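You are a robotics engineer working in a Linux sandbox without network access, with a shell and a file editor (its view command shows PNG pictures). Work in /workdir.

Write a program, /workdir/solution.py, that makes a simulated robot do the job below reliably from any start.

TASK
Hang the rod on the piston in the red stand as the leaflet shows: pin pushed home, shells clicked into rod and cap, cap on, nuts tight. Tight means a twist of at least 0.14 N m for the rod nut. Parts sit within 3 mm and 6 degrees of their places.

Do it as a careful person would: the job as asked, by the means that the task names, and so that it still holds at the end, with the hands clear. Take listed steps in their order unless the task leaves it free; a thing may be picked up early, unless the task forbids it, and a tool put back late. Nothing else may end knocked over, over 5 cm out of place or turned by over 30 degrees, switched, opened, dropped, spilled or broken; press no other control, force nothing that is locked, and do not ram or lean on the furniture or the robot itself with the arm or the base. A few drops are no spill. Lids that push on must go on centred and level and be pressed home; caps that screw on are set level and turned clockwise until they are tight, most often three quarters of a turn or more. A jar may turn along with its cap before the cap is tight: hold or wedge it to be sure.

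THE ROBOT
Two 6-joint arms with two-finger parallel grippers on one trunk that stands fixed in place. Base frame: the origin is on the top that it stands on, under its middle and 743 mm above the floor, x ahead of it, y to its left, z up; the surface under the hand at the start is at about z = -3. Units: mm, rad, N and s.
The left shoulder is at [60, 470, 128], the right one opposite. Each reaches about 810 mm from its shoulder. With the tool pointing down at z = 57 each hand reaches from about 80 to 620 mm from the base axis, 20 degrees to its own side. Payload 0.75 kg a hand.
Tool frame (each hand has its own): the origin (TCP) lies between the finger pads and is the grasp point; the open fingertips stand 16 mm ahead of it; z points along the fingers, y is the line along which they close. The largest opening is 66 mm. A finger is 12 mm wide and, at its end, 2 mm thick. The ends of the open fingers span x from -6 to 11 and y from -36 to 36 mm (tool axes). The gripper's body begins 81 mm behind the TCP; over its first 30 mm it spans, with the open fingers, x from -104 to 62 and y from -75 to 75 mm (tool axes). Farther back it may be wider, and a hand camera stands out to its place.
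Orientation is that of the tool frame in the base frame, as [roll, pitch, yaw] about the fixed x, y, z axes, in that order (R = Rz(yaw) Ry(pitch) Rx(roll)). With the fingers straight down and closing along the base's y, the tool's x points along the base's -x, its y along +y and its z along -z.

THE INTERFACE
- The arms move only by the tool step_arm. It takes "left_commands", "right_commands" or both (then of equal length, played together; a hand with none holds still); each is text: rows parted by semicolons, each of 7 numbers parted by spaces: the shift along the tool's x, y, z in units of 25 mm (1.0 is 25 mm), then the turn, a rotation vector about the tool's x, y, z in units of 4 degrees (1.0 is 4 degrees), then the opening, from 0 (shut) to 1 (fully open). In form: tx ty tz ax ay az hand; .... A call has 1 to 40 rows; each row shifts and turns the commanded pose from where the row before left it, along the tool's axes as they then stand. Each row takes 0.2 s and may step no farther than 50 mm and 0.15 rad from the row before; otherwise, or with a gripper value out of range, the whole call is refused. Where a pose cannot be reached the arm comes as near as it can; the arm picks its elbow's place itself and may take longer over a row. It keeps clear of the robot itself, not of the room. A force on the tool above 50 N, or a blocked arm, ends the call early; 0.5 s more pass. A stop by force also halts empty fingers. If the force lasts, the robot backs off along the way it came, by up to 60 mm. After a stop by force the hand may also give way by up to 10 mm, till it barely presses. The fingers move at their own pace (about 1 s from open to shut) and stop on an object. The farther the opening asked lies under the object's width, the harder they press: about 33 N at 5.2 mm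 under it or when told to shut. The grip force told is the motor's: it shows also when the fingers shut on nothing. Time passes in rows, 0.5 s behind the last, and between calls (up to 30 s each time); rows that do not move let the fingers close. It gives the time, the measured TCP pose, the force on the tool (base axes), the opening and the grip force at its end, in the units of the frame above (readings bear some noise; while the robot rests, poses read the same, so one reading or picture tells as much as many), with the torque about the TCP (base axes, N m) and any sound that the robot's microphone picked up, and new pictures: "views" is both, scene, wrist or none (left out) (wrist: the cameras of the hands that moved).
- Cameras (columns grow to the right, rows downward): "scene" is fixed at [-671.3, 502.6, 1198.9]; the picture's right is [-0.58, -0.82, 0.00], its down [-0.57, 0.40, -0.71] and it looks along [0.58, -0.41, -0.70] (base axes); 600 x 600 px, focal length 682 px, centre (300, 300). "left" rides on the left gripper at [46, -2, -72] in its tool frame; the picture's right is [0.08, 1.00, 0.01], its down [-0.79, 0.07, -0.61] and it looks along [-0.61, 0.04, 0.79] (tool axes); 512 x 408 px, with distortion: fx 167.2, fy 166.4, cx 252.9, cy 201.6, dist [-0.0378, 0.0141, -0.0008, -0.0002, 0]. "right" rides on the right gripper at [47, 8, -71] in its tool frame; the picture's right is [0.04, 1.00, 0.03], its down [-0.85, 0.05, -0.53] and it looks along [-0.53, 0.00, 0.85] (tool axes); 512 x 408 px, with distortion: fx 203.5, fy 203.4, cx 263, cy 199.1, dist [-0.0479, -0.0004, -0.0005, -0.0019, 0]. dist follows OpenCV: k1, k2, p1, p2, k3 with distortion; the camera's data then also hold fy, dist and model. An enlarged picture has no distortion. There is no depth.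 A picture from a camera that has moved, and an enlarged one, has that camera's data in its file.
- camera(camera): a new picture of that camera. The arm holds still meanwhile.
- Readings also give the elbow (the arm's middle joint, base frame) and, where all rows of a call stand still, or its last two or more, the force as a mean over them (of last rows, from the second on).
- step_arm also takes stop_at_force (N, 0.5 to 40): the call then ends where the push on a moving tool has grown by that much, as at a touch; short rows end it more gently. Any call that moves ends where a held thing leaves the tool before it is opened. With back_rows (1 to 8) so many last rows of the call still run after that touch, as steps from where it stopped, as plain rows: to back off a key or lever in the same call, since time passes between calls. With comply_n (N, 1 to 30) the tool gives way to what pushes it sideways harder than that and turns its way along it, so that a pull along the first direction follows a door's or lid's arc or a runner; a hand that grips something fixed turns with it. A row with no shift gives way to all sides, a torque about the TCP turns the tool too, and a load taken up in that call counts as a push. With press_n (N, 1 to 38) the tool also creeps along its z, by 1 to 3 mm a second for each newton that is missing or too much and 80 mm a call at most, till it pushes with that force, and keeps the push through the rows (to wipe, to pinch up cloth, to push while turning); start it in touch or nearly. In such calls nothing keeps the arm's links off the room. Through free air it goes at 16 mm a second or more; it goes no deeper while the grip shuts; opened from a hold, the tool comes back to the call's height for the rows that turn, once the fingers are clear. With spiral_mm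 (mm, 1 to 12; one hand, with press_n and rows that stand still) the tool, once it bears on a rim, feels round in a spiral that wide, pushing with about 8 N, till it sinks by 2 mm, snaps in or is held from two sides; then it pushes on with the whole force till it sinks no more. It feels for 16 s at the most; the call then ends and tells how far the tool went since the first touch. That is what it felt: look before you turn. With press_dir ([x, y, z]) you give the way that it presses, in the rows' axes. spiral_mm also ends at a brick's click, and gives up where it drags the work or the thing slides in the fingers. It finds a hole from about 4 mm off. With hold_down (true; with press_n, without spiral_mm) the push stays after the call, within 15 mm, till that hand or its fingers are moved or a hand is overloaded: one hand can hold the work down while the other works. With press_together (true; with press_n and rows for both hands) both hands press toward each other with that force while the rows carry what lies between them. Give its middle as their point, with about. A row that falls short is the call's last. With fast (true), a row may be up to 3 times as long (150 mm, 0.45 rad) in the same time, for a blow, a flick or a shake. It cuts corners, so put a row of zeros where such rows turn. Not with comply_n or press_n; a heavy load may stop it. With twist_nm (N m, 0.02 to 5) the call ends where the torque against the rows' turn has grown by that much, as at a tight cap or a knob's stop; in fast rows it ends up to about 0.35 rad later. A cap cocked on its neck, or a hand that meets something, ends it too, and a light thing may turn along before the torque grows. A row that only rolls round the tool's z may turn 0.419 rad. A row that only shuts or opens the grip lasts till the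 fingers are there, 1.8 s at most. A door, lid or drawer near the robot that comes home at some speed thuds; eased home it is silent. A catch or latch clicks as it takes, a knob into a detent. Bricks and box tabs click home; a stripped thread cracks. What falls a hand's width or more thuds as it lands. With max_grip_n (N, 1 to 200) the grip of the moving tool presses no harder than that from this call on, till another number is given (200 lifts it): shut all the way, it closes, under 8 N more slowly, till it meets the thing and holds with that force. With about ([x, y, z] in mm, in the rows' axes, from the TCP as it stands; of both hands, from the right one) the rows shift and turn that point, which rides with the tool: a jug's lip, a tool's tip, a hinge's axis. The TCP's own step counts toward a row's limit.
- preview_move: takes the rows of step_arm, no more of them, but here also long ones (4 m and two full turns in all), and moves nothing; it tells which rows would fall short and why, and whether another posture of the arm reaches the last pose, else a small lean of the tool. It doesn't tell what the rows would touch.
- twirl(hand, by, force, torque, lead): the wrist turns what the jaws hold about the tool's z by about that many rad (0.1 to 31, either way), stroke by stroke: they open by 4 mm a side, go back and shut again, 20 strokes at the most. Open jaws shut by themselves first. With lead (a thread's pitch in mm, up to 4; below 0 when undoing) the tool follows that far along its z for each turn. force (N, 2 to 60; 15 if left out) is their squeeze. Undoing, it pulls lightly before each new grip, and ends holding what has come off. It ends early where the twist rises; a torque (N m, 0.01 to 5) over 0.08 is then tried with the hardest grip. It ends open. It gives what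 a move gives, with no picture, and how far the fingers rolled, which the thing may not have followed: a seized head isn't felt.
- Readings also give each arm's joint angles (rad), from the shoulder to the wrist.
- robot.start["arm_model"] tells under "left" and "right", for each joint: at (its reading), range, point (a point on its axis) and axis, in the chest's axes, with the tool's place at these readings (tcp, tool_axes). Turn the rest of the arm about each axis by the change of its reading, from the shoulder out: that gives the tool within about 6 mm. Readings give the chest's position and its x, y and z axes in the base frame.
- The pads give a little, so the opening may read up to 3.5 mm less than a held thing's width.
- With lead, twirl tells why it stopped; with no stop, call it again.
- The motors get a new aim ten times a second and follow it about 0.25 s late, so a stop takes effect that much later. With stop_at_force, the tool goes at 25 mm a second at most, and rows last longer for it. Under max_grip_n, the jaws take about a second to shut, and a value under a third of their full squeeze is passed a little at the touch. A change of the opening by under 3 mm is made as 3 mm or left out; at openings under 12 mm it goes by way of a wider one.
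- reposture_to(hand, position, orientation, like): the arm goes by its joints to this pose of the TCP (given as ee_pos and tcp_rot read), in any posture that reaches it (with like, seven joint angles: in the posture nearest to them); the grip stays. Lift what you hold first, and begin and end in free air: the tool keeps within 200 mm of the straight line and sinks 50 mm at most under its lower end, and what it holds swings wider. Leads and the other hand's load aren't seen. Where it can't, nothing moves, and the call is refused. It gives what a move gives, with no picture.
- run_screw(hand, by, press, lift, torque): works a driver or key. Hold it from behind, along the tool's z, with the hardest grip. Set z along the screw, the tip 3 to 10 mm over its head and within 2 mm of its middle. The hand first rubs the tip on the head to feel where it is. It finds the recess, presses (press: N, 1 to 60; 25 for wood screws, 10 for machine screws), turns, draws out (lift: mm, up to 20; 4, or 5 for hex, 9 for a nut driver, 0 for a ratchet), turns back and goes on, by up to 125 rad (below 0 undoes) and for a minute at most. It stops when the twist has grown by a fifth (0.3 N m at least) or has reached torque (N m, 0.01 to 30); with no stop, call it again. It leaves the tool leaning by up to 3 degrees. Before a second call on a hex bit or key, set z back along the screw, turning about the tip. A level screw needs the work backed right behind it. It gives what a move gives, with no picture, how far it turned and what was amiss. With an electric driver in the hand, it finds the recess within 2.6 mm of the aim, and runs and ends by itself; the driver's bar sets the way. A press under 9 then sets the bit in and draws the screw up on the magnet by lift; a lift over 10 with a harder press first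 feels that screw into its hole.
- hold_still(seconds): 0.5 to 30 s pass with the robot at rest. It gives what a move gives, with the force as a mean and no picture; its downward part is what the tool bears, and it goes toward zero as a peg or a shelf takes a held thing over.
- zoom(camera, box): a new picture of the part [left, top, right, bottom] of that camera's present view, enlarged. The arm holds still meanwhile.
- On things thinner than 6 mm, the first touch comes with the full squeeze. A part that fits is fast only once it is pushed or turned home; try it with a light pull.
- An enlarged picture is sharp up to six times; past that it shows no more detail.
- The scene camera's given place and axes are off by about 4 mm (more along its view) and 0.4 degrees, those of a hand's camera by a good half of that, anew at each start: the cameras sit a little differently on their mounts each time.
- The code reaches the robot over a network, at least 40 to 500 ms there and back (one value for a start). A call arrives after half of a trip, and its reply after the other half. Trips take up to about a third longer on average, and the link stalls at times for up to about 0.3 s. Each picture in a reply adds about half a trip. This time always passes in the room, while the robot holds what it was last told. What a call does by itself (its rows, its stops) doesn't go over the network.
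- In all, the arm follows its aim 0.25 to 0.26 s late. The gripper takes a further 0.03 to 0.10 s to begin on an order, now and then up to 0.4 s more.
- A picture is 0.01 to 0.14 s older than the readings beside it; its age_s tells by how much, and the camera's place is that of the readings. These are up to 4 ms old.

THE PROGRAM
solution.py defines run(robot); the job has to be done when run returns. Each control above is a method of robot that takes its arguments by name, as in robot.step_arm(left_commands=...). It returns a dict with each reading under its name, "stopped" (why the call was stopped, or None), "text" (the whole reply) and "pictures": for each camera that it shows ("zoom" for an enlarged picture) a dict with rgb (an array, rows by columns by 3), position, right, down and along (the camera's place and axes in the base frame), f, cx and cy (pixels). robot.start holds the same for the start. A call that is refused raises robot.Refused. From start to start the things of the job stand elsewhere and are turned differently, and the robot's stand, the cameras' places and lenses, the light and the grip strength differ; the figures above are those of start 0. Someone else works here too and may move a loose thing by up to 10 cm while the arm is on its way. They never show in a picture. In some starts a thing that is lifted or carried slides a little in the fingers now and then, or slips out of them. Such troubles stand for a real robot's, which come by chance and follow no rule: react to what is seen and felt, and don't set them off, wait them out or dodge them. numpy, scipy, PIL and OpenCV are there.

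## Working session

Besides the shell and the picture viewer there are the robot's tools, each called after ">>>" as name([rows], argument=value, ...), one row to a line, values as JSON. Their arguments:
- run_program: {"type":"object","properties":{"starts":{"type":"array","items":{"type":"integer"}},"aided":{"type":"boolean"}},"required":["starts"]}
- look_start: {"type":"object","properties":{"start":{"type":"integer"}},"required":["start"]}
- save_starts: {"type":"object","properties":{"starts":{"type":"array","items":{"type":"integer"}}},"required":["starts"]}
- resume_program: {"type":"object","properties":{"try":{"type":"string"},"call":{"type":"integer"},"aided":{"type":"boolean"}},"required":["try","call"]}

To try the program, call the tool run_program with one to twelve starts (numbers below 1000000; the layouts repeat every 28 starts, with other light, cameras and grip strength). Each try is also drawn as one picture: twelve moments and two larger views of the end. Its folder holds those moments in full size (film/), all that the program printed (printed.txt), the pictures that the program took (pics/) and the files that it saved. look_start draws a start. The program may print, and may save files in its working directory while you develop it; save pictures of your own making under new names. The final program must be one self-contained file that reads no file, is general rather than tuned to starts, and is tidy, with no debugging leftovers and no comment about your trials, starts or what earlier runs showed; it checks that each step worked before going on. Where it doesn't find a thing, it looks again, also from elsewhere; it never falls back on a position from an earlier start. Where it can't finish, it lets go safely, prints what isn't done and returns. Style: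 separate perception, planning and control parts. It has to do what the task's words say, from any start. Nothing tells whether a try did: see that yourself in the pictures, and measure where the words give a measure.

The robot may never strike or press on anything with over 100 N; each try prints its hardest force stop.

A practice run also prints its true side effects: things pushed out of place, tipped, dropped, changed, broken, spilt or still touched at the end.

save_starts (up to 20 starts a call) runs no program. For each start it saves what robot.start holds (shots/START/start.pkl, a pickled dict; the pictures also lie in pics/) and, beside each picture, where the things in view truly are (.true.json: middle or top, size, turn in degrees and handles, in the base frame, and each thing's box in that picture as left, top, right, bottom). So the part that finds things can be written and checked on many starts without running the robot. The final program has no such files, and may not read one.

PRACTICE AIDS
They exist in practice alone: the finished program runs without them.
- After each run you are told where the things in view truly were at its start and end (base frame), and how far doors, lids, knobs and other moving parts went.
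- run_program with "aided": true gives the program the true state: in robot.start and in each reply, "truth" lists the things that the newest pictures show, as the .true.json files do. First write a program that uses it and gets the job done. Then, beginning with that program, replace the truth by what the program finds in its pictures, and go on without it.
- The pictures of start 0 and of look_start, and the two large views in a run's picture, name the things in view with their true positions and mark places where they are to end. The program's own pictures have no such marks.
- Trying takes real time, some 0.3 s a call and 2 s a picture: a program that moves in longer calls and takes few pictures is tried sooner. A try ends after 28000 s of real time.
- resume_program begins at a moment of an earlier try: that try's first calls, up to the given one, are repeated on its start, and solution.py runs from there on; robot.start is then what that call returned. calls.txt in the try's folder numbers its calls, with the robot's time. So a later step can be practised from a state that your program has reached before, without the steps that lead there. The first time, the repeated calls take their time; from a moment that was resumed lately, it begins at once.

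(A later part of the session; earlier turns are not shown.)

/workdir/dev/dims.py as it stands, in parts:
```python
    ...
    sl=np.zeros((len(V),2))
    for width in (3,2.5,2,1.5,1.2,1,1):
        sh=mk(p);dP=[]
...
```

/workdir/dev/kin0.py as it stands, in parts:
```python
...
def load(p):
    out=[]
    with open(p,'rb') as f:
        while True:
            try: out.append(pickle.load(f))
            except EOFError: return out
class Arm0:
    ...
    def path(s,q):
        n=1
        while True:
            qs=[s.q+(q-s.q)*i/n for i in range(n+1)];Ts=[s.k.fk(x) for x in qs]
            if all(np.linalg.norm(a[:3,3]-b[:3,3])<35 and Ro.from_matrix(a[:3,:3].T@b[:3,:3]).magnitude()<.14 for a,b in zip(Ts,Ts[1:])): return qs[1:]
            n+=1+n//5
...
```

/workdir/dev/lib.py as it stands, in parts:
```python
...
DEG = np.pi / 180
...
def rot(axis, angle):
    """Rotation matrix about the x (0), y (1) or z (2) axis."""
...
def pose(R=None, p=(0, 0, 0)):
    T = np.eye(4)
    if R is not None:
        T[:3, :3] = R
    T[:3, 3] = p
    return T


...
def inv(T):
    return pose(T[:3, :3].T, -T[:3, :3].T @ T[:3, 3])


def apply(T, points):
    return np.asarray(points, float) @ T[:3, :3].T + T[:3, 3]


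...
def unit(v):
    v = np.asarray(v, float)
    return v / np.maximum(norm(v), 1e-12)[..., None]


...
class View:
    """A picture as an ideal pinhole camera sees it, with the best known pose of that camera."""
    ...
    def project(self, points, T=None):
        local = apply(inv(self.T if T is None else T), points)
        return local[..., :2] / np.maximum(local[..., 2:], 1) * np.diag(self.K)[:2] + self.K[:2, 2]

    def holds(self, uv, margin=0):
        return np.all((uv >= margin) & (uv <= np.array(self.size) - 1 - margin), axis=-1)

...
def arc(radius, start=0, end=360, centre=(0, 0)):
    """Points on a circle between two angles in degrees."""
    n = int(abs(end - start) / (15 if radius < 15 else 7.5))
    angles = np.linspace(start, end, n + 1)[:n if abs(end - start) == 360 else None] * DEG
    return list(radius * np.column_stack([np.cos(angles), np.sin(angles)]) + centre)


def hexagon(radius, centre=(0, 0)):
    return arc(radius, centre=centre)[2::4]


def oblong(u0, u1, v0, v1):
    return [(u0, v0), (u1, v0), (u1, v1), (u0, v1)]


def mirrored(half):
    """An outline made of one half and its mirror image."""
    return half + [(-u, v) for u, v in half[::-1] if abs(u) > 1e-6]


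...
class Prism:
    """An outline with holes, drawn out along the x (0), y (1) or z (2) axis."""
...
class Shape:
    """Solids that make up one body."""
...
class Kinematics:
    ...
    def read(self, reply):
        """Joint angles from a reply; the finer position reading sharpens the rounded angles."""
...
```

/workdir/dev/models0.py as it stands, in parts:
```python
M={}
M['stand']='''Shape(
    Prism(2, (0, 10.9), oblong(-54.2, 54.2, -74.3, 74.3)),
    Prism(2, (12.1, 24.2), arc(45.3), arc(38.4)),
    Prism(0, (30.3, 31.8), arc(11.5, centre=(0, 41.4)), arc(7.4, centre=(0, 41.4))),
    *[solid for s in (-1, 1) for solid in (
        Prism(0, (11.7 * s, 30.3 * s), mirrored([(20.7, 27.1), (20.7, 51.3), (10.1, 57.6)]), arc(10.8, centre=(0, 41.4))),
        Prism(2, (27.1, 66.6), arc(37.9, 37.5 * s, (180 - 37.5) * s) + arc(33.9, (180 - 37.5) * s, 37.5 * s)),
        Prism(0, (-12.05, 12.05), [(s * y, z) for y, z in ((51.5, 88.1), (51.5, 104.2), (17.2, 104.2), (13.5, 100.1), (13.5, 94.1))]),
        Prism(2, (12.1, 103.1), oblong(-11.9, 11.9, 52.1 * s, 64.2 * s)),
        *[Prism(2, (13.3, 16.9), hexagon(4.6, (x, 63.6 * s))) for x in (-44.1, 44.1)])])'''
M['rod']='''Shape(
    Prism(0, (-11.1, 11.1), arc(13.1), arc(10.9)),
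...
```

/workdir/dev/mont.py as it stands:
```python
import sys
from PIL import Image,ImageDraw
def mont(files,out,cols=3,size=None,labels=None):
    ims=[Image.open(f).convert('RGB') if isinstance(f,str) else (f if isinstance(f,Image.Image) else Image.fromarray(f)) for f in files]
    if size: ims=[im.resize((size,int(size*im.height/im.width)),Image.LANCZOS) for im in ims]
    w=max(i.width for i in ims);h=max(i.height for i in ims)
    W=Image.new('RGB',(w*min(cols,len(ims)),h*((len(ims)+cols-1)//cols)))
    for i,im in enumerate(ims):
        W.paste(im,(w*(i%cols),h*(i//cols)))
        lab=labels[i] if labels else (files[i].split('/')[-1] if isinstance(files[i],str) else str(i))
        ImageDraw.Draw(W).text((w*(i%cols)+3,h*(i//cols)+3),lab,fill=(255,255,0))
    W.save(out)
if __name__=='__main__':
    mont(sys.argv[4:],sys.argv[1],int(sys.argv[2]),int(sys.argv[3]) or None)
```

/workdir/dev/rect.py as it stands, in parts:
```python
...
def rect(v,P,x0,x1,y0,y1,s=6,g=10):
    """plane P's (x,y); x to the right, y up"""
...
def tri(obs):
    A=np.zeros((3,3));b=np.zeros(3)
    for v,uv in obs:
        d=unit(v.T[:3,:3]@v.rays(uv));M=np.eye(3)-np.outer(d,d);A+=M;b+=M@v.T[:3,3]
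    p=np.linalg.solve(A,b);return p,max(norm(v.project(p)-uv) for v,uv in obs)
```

View /workdir/view/a.png

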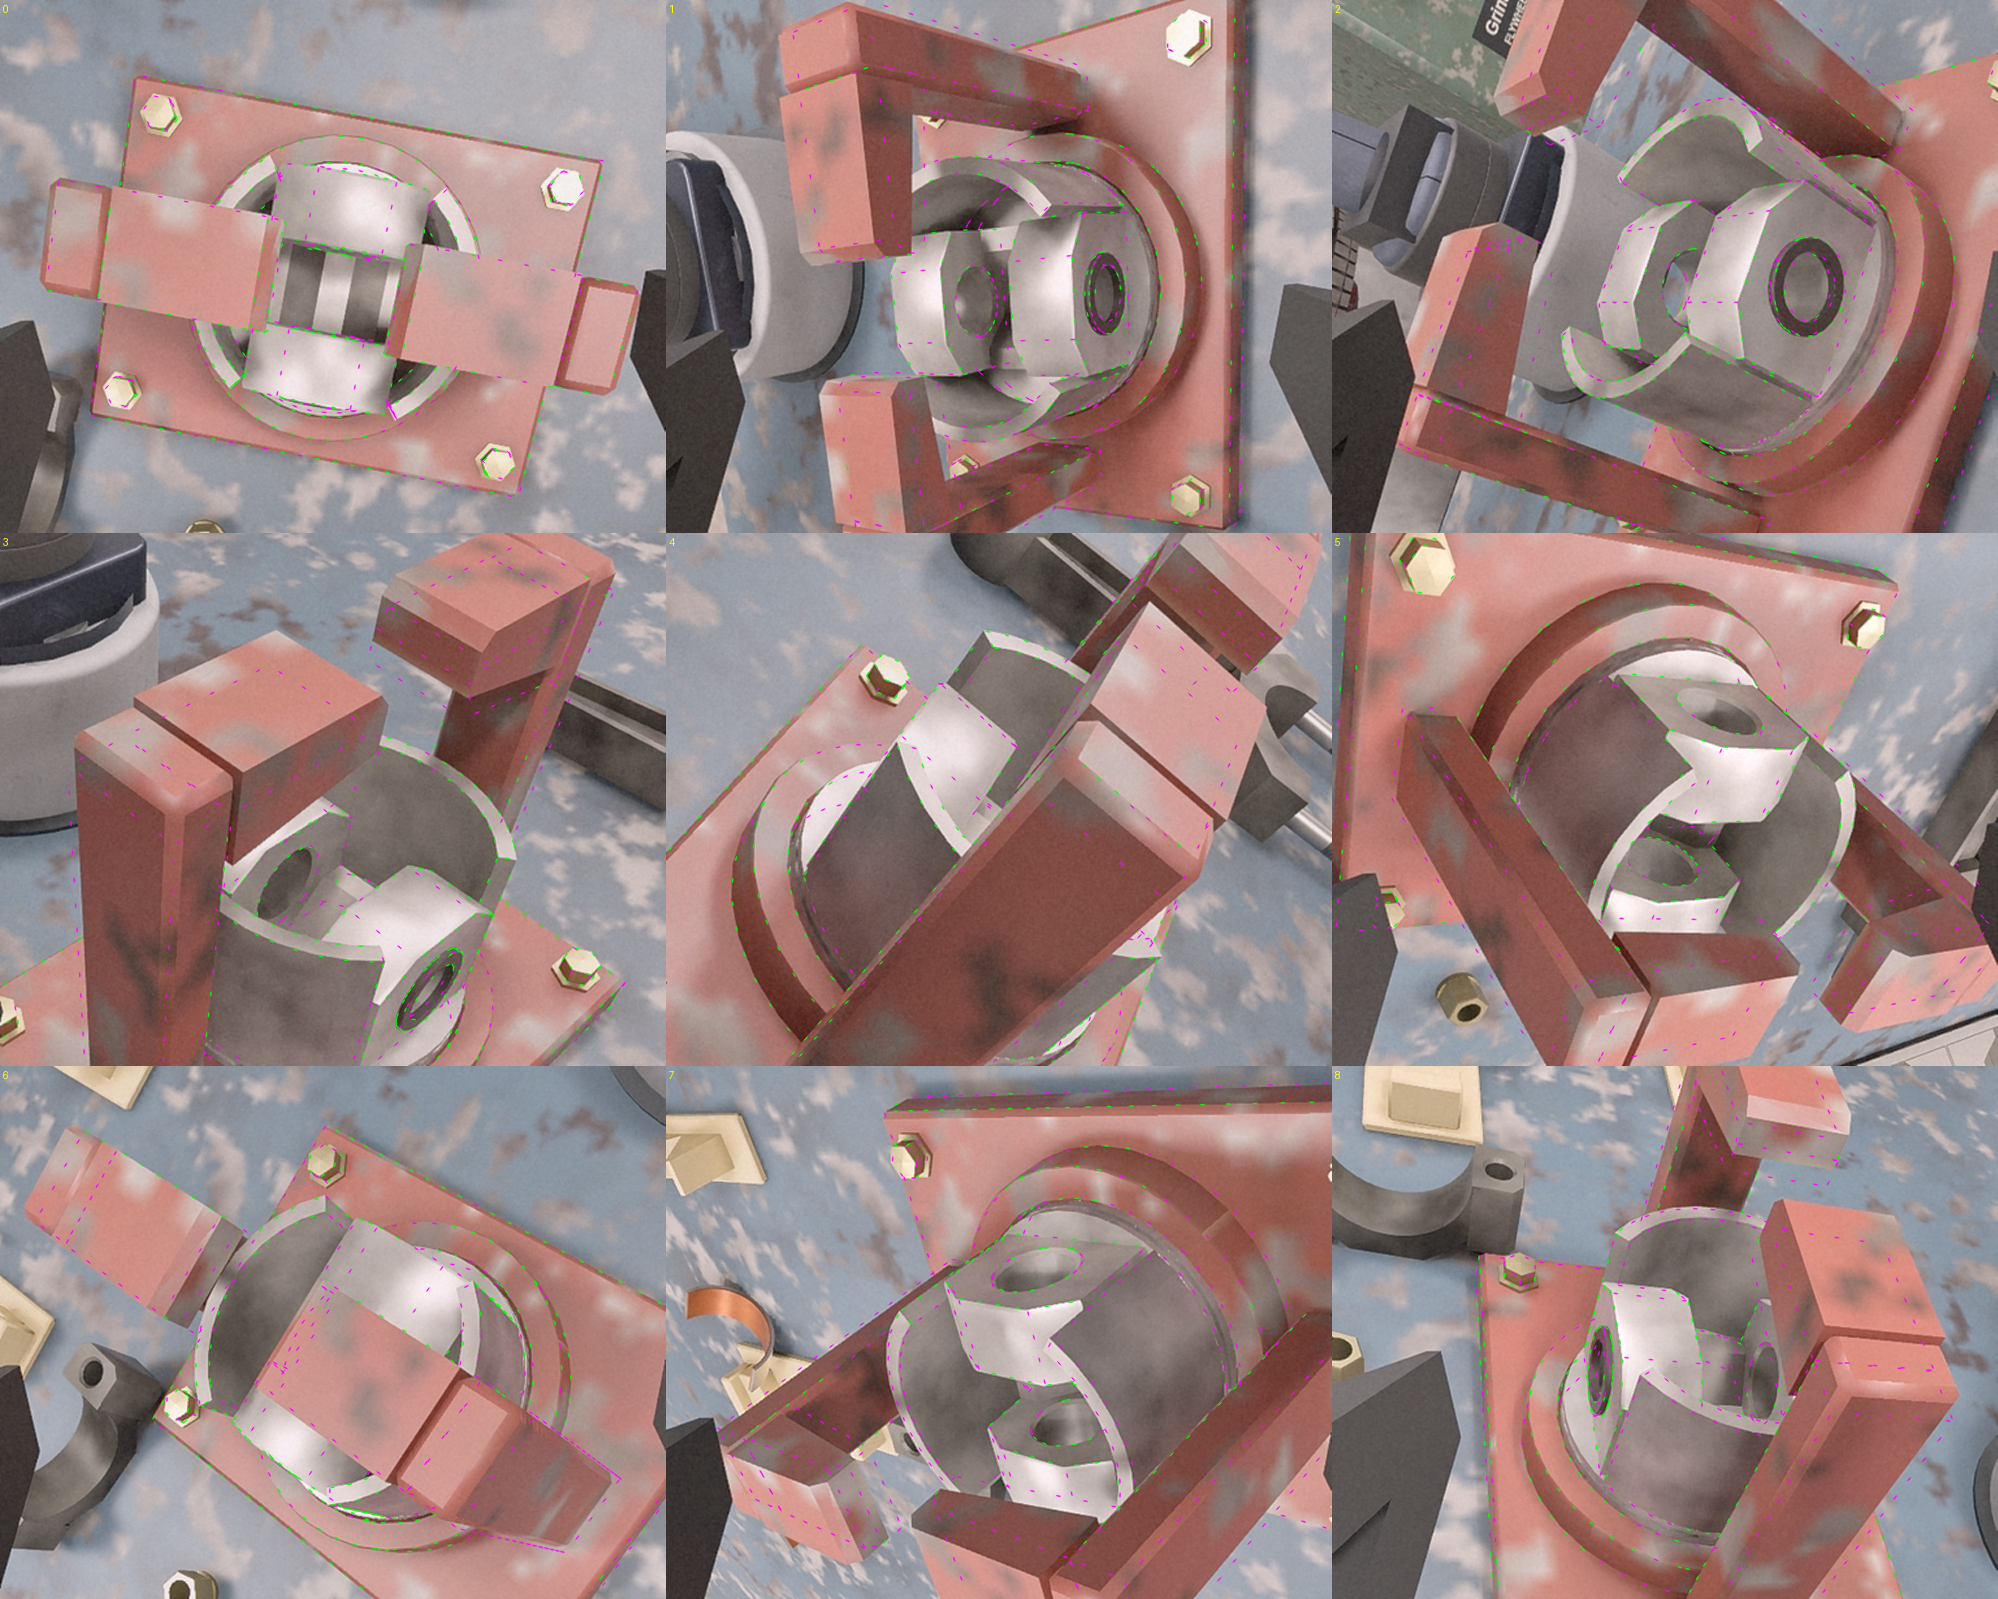

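```bash
cd /workdir && python3 - <<'E'
import sys;sys.path.insert(0,'/workdir/dev')
from rect import *
np.set_printoptions(precision=1,suppress=True,linewidth=200)
B,C,Z,tr=pickle.load(open('runs/009_start15/geo.pkl','rb'));V=Z['stand']
S=pose(rot(2,-2.45*DEG),[151+4.36,-28-.1,B.z])
def m(x,y):
    i=int(y//533)*3+int(x//666);return V[i],np.array([x%666+.5,y%533+.5])/1.3-.5
for n,o in dict(outer=[(243,773),(858,75)],inner=[(383,699),(872,248)],low=[(229,862),(913,84)],tipl=[(380,738),(911,252)],tipu=[(388,705),(882,260)],post=[(168,815),(849,8)]).items():
    p,e=tri([m(*a) for a in o]);print(n,apply(inv(S),p),e)
E
```

```text
outer [-106.1   90.7  -20.1] 4.056028859034407
inner [-8.7 16.8 86.5] 4.37027273366183
low [-112.    93.8  -65.2] 7.375273932537554
tipl [-5.1 15.2 78.3] 1.8961799581298162
tipu [-5.  13.6 87.9] 2.8703124579447246
post [-221.   166.9 -144.9] 6.439225367516085
```

```bash
cd /workdir && python3 - <<'E'
s=open('dev/models0.py').read()
a=s.index("M['stand']");b=s.index("M['rod']")
s=s[:a]+"""M['stand']='''Shape(
    Prism(2, (1.5, 10.9), oblong(-54.7, 54.7, -74.6, 74.6)),
    Prism(2, (12.1, 22.2), arc(46.2), arc(38.8)),
    Prism(0, (30.9, 32.2), arc(10.85, centre=(0, 41.4)), arc(7.4, centre=(0, 41.4))),
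    *[solid for s in (-1, 1) for solid in (
        Prism(0, (11.7 * s, 30.9 * s), mirrored([(20.8, 26.7), (20.8, 51.3), (10.4, 57.9)]), arc(10.8, centre=(0, 41.4))),
        Prism(2, (26.7, 65.3), arc(37.9, 37.5 * s, (180 - 37.5) * s) + arc(33.7, (180 - 37.5) * s, 37.5 * s)),
        Prism(0, (-11.6, 11.6), [(s * y, z) for y, z in ((49.6, 92.1), (49.6, 111.2), (16.6, 111.2), (13.2, 106.1), (13.2, 98.1))]),
        Prism(2, (12.1, 110.1), oblong(-11.3, 11.3, 50.1 * s, 61.4 * s)),
        *[Prism(2, (13.3, 17.1), hexagon(5.1, (x, 63.7 * s))) for x in (-43.8, 43.8)])])'''
"""+s[b:]
open('dev/models0.py','w').write(s)
E
sed -i 's/for width in (3,2.5,2,1.5,1.2,1,1):/for width in (6,5,4,3,2.5,2,1.5,1.2,1,1):/' dev/dims.py
python3 dev/dims.py runs/009_start22 stand rod pin 'rod cap' 'bearing shell' 'rod nut';python3 dev/dims.py runs/009_start15 'bearing shell' 'rod nut' pin; python3 dev/dims.py runs/009_start15 stand rod 'rod cap'
```

```text
stand k 1.0116959064327486 score 0.33 [ 4.66 -0.52  0.42 -0.   -0.    0.    0.  ] t 0.89
   1.5>1.47? 5.1>5.08 7.4>7.50 10.4>11.11 10.8>10.73 10.85>10.79 10.9>10.54 11.3>11.78 11.6>12.00 11.7>11.67 12.1>11.29 13.2>13.74 13.3>13.42? 16.6>16.68 17.1>17.68 20.8>20.86 22.2>22.79 26.7>27.28 30.9>30.92 32.2>32.27 33.7>33.73 37.5>37.07? 37.9>37.91 38.8>38.97 41.4>42.00 43.8>43.85 46.2>46.34 49.6>49.88 50.1>50.62 51.3>51.74 54.7>54.77 57.9>58.34 61.4>61.74 63.7>63.80 65.3>65.69 74.6>74.70 92.1>91.75 98.1>97.61 106.1>106.54 110.1>109.95 111.2>109.57
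   z 0.0003691054066834454 up [  0.03   0.   100.  ] slide 1.501637608360501
rod k 1.0116959064327486 score 0.40 [ 0.27 -3.92  4.7   0.    0.01  0.    0.01] t 0.42
   2.5>3.02 3.7>3.42 3.75>3.82 6.8>7.05 8.5>8.96 9.6>10.02 10.3>10.66 10.4>10.41 10.9>10.58 11.1>11.05 13.1>13.05 13.3>13.71 22.1>22.76? 22.7>22.83 30.3>30.49 37.8>37.90 90.2>90.75 95.5>96.34? 108.1>108.59 124.2>124.61 141.2>142.75 156.8>156.43
   z 11.063753737208309 up [-100.      0.03   -0.37] slide 1.2775548391866858
pin k 1.0116959064327486 score 0.63 [ 7.08 -1.13  0.03  0.01  0.    0.   -0.  ] t 0.17
   5.2>5.29 8.3>8.47 9.4>9.43 29.1>28.98 30.2>29.95
   z 22.12959001928086 up [ 0.06  6.72 99.77] slide 0.6520519205108033
rod cap k 1.0116959064327486 score 0.35 [-3.02 -1.23 -0.55 -0.01 -0.   -0.02  0.  ] t 0.28
   4.3>4.20 6.3>6.89 10.2>10.52 10.4>10.47 11.1>11.08? 20.5>20.28? 22.7>22.86 23.5>23.47? 24.1>23.47 30.3>30.32 31.3>30.76 34.8>34.92 37.7>37.72
   z 31.274252633508027 up [ -0.13  -0.57 100.  ] slide 1.4675444558696997
bearing shell k 1.0116959064327486 score 0.71 [-4.94 -0.64 -0.21 -0.01 -0.   -0.    0.  ] t 0.17
   9.5>9.49 20.7>20.74 22.8>22.80
   z 22.87200103784074 up [  0.11  -0.47 100.  ] slide 0.7942480063003847
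rod nut k 1.0116959064327486 score 0.43 [-1.63 -2.73  0.73  0.   -0.   -0.02  0.  ] t 0.15
   1.5>1.77 4.15>4.47 7.5>7.49 7.6>7.22 11.6>11.94
   z 0.005477803950558524 up [ 1.97  5.47 99.83] slide 2.8369094603923384
bearing shell k 1.0 score 0.70 [-2.35  1.88 -0.15 -0.01  0.   -0.   -0.  ] t 0.20
   9.5>9.47 20.7>20.71 22.8>22.75
   z 22.58838534793605 up [ -0.18  -0.51 100.  ] slide 0.5851918796768497
rod nut k 1.0 score 0.41 [2.6  1.   0.35 0.   0.01 0.02 0.01] t 0.16
   1.5>0.44 4.15>4.31 7.5>6.91 7.6>7.55 11.6>10.68
   z 0.03385547852853277 up [ -0.67   0.6  100.  ] slide 4.764313595473295
pin k 1.0 score 0.59 [ 5.88  0.26  0.13  0.02 -0.   -0.01 -0.01] t 0.18
   5.2>5.37 8.3>8.47 9.4>9.45 29.1>28.91 30.2>29.87
   z 21.866632898052174 up [ 0.16  7.31 99.73] slide 0.358338367794223
stand k 1.0 score 0.35 [ 4.48  0.1   0.37 -0.   -0.   -0.01  0.  ] t 0.77
   1.5>1.39 5.1>5.04 7.4>7.59 10.4>11.00 10.8>10.74 10.85>10.75 10.9>10.54 11.3>11.80 11.6>11.97 11.7>11.70 12.1>11.24 13.2>13.70 13.3>13.36 16.6>16.67 17.1>17.71 20.8>20.82 22.2>22.78 26.7>27.17 30.9>30.86 32.2>32.23 33.7>33.71 37.5>37.50? 37.9>37.86 38.8>38.89 41.4>41.91 43.8>43.79 46.2>46.25 49.6>49.79 50.1>49.80 51.3>51.73 54.7>54.70 57.9>58.34 61.4>61.62 63.7>63.68 65.3>65.69 74.6>74.59 92.1>91.66 98.1>97.54 106.1>106.48 110.1>109.47 111.2>109.49
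   z -0.0008012094608651488 up [  0.01   0.04 100.  ] slide 0.5832969151145654
rod k 1.0 score 0.36 [ 0.15 -1.08  5.15  0.01  0.01  0.    0.  ] t 0.35
   2.5>2.94 3.7>3.99 3.75>3.81 6.8>7.08 8.5>8.93 9.6>10.00 10.3>10.73 10.4>10.40 10.9>10.61 11.1>11.04 13.1>13.02 13.3>13.66 22.1>22.79? 22.7>22.84 30.3>30.35 37.8>37.86 90.2>90.79 95.5>96.26? 108.1>108.46 124.2>124.40 141.2>142.42 156.8>156.73
   z 11.069272209002385 up [-100.     -0.02   -0.46] slide 0.7519404563906245
rod cap k 1.0 score 0.45 [ 0.02 -3.98 -0.5  -0.   -0.   -0.01  0.  ] t 0.28
   4.3>4.20 6.3>6.93 10.2>10.29 10.4>10.49 11.1>11.16? 20.5>20.66? 22.7>22.88 23.5>22.85 24.1>23.71 30.3>30.31 31.3>30.73 34.8>35.04 37.7>37.79
   z 30.4538550488173 up [ -0.19   0.05 100.  ] slide 1.458179292134993
```

View /workdir/view/a.png

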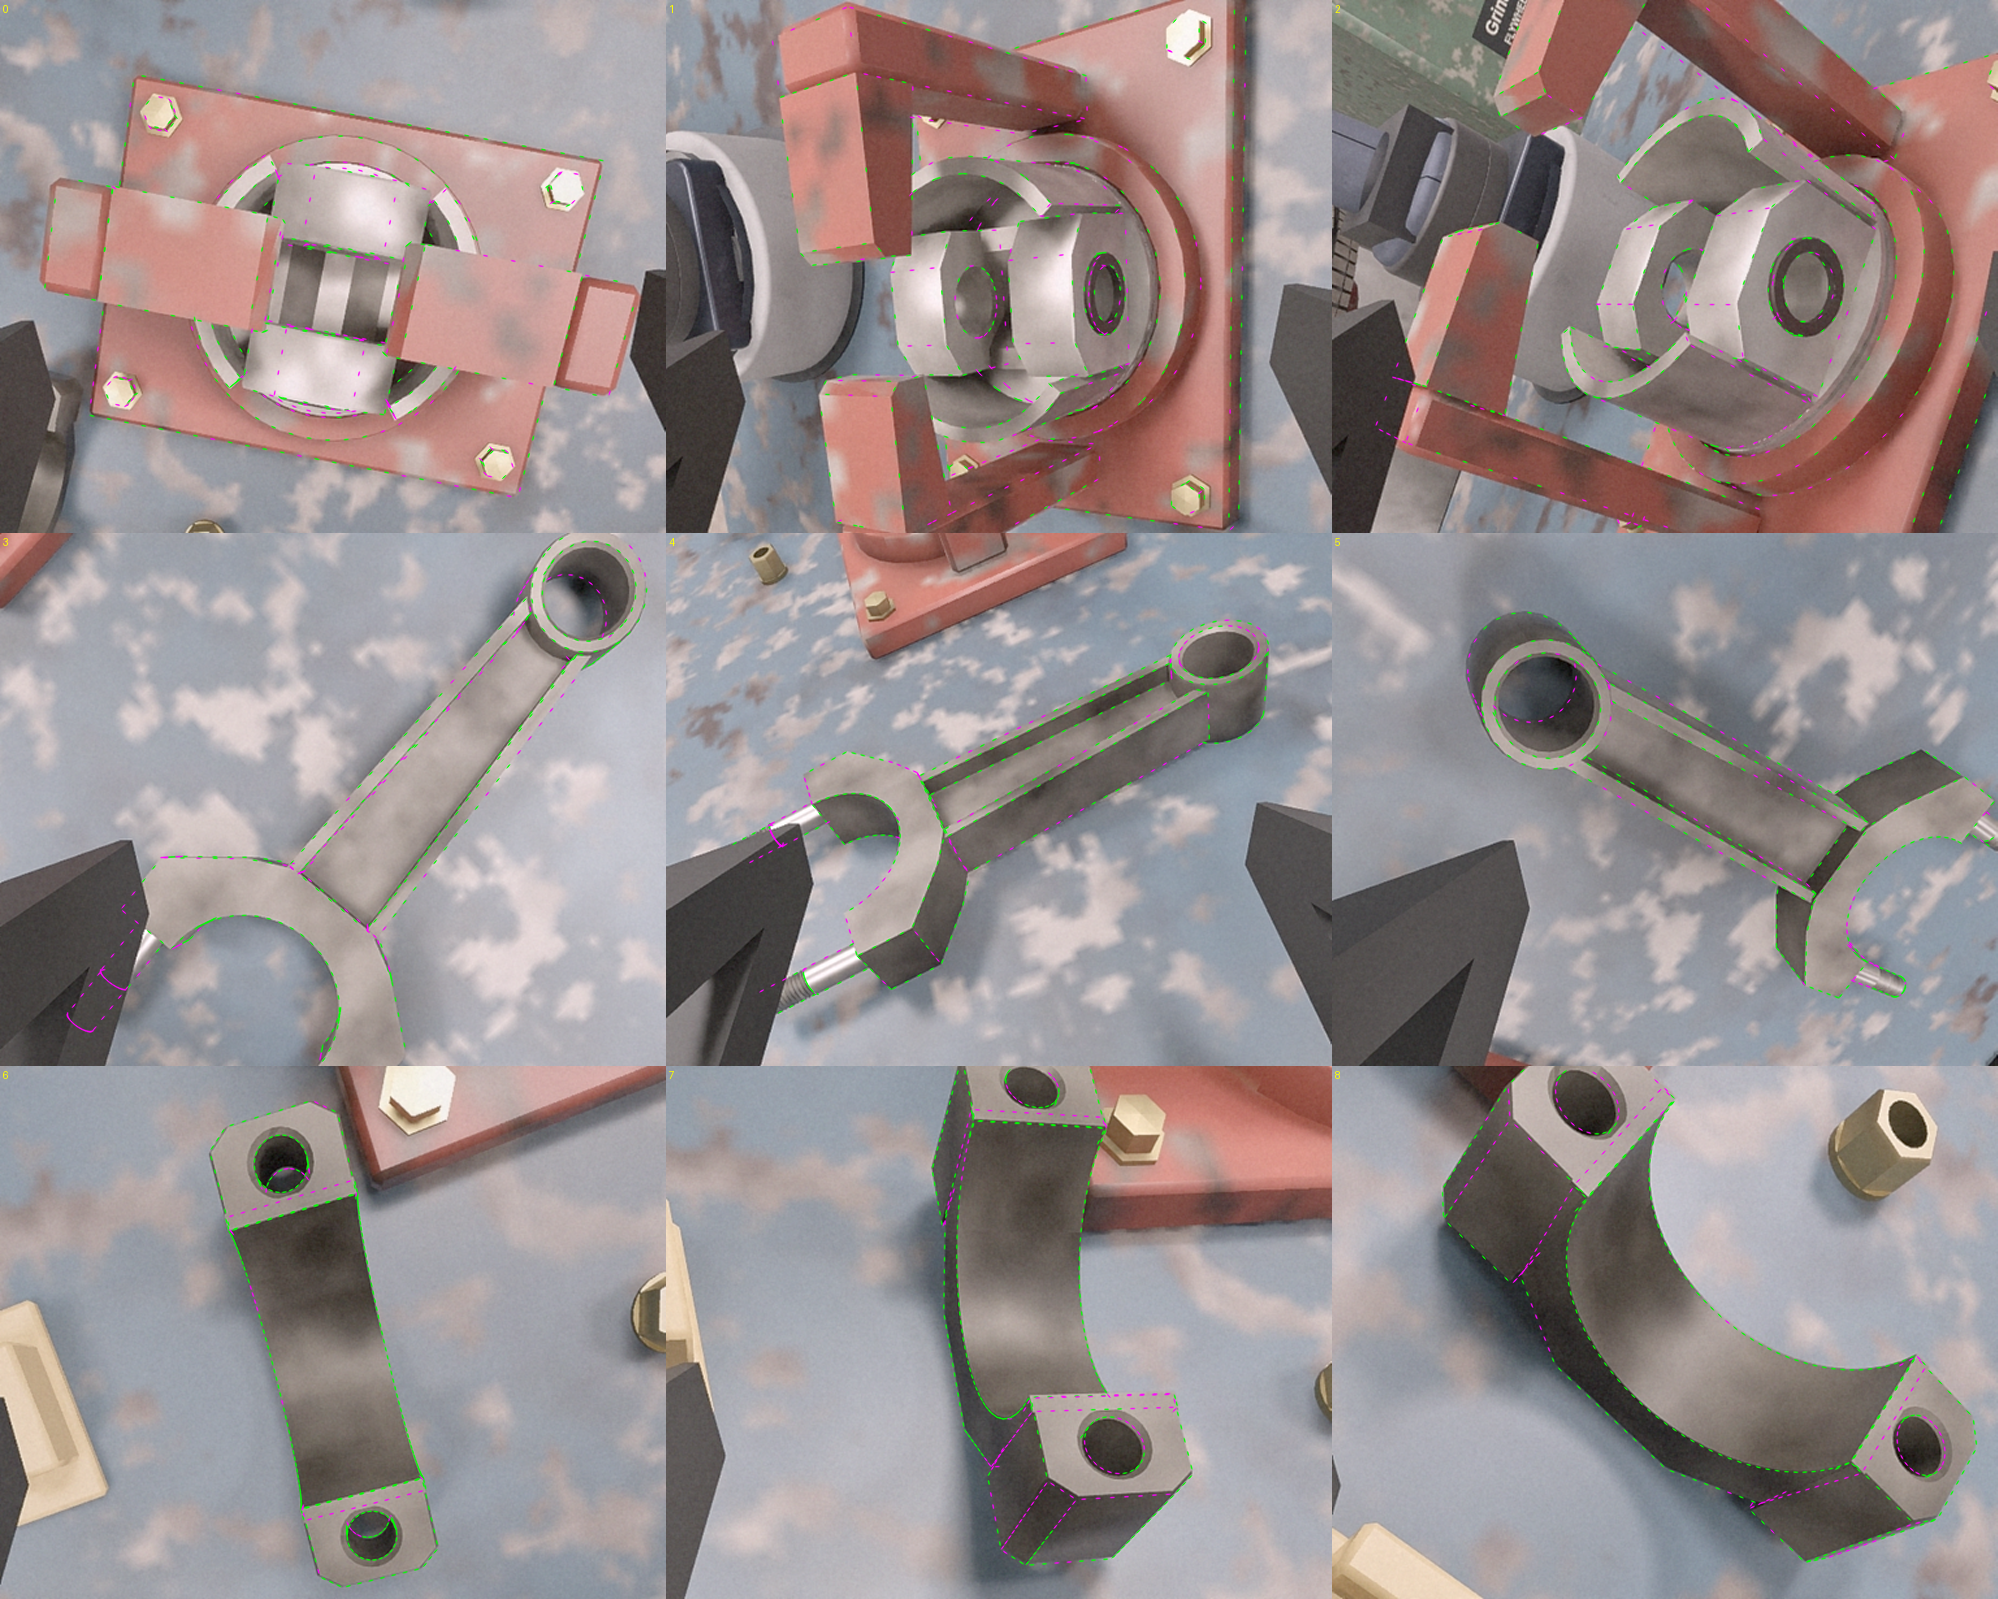

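```bash
cd /workdir && python3 - <<'E'
import sys,json,glob;sys.path.insert(0,'/workdir/dev')
from rect import *
o=[]
for s in range(28):
    tr={}
    for f in glob.glob(f'shots/{s}/pics/*.true.json'):
        d=json.load(open(f));d=d if isinstance(d,list) else d.get('things',d)
        for t in d: tr[t['name']]=t
    if not tr: continue
    g=lambda n:('%d,%d/%d'%(*tr[n]['centre'][:2],tr[n]['yaw'])) if n in tr else '-'
    o.append(f"{s}: P {g('bare piston')} d{tr.get('bare piston',{}).get('size',[0])[0]:.0f} R {g('studded rod')} L {g('leaflet')}")
for i in range(0,len(o),2): print('  |  '.join(o[i:i+2]))
B,C,Z,tr=pickle.load(open('runs/009_start15/geo.pkl','rb'))
XZ=pose(np.array([[1,0,0],[0,0,-1],[0,1,0.]]));ims=[]
V=[v.full for n in Z for v in Z[n] if hasattr(v,'full')]+B.views[6:]
V=[v for v in V if v.holds(v.project([[0,0,20],[0,0,150]]),20).all()]
V.sort(key=lambda v:-abs(unit(v.T[:3,3]-[0,0,70])[1]))
for v in V[:1]+V[7:10]: ims.append(rect(v,XZ,-80,80,-10,220,3,20));print(v.T[:3,3].round())
mont(ims,'view/a.png',4)
E
```

```text
0: P - d0 R 190,132/131 L 465,301/-75  |  1: P 377,69/-1 d79 R 399,-150/-12 L 176,-106/90
2: P - d0 R 232,227/171 L 460,301/-81  |  3: P 178,32/174 d77 R 194,216/156 L 513,347/-90
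4: P 181,-12/178 d75 R 174,174/167 L 495,219/-91  |  5: P - d0 R 188,222/-164 L 455,350/-88
7: P 161,18/176 d77 R 72,173/-174 L 411,305/-88  |  8: P 176,16/177 d76 R 190,206/-158 L 513,197/-85
9: P 140,-14/177 d79 R 119,185/-176 L 486,165/-86  |  10: P 158,24/-174 d74 R 47,214/-172 L 358,322/-100
11: P 142,-80/174 d73 R 240,90/163 L 471,225/-98  |  12: P 176,11/178 d80 R 108,177/161 L 377,218/-81
13: P 180,38/-174 d79 R 248,216/173 L 452,405/-85  |  14: P 158,-49/-178 d79 R 150,161/179 L 474,289/-89
15: P 151,-28/178 d76 R 182,152/-175 L 463,177/-83  |  16: P - d0 R 76,185/-147 L 458,255/-102
17: P 157,-18/-176 d74 R 223,173/-143 L 433,293/-89  |  18: P 172,19/-177 d74 R 87,186/-169 L 450,310/-75
19: P - d0 R 166,225/177 L 442,297/-75  |  20: P - d0 R 141,180/146 L 395,332/-92
21: P - d0 R 29,153/-160 L 423,158/-79  |  22: P 182,-7/177 d77 R 317,210/-156 L 549,293/-91
23: P 173,-7/-176 d72 R 114,175/-140 L 440,247/-92  |  24: P 175,20/174 d76 R 232,186/-179 L 546,264/-101
25: P 171,-10/-178 d74 R 182,144/171 L 461,231/-76  |  26: P 165,22/174 d79 R 268,192/-173 L 506,181/-93
27: P 182,3/-174 d76 R 151,223/-163 L 397,375/-63
[ 174. -399.   89.]
[220. 390. 390.]
[ 224. -388.  389.]
[ 241. -177.  197.]
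```

View /workdir/view/a.png

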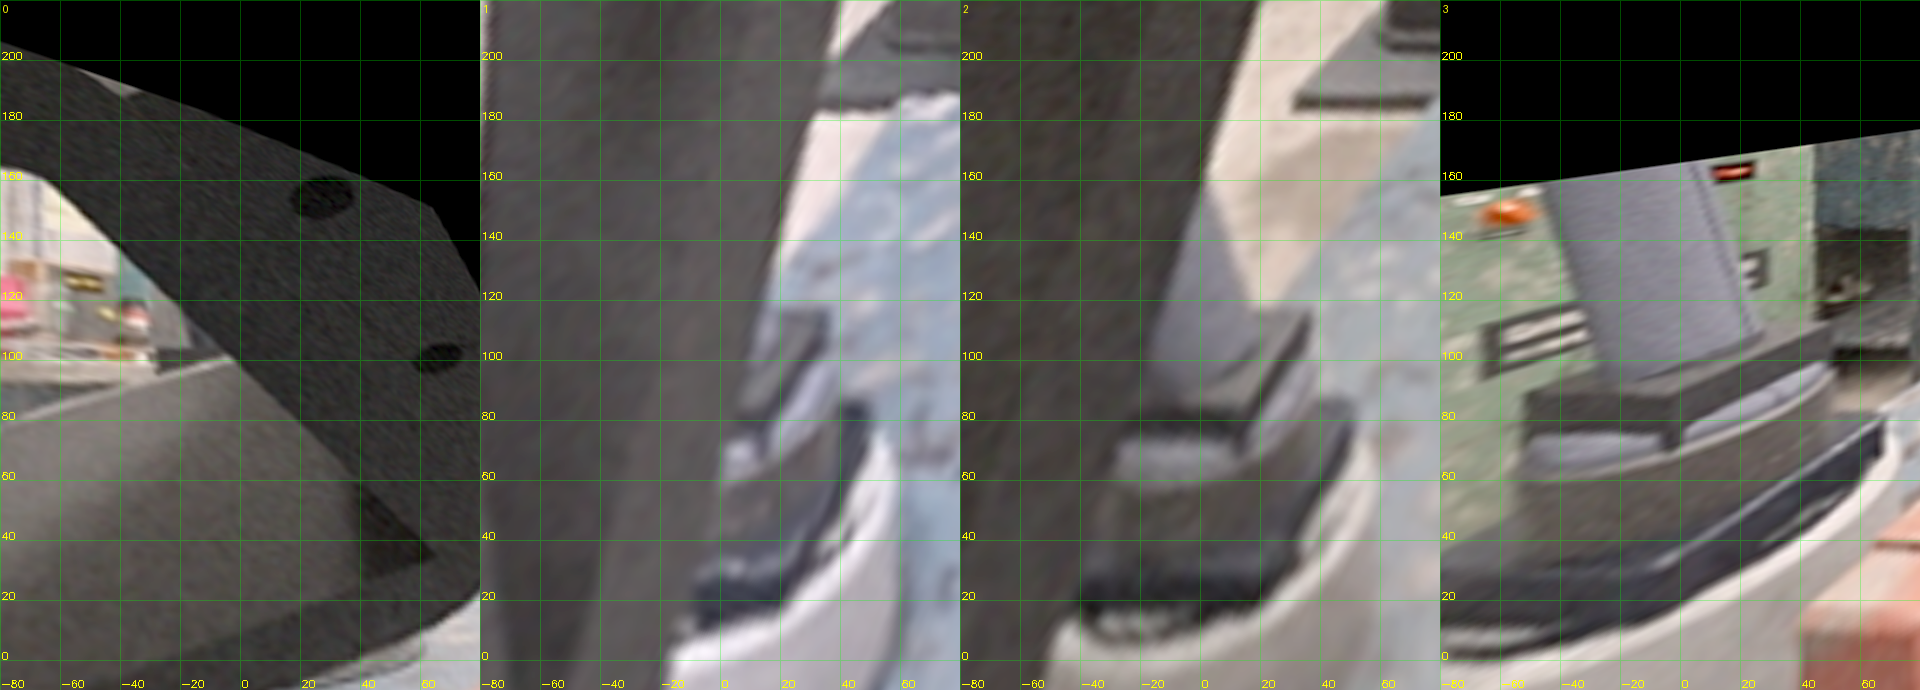

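```bash
cd /workdir && python3 - <<'E'
import sys,json,glob;sys.path.insert(0,'/workdir/dev')
from rect import *
XZ=pose(np.array([[1,0,0],[0,0,-1],[0,1,0.]]));ims=[];V=[]
for s in range(28):
    if s!=6: V.append((s,View(pickle.load(open(f'shots/{s}/start.pkl','rb'))['pictures']['scene'])))
print([(s,*v.T[:3,3].round(-1).astype(int).tolist()) for s,v in V])
V.sort(key=lambda v:-abs(unit(v[1].T[:3,3]-[0,0,300])[1]))
W=V[:5]+[v for v in V if v[0]==9]
mont([rect(v,XZ,-200,120,-30,750,1,50) for s,v in W],'view/a.png',6,None,[str(s) for s,v in W])
E
```

```text
[(0, -670, 500, 1200), (1, 800, 590, 840), (2, -260, -490, 960), (3, -140, -490, 930), (4, -300, -600, 670), (5, -510, -1020, 1420), (7, -180, -550, 710), (8, -610, 630, 1490), (9, -290, -430, 820), (10, -300, 710, 780), (11, -250, 470, 1020), (12, -710, 560, 930), (13, -390, -530, 740), (14, -550, 870, 1570), (15, -60, -520, 840), (16, -380, 710, 660), (17, -300, -470, 780), (18, -1040, 840, 1220), (19, -280, -1010, 1000), (20, -120, 600, 920), (21, -330, 600, 840), (22, -320, -780, 1060), (23, -400, 590, 750), (24, -1020, -750, 1130), (25, -270, -1030, 1490), (26, -320, -480, 600), (27, -60, 130, 1060)]
```

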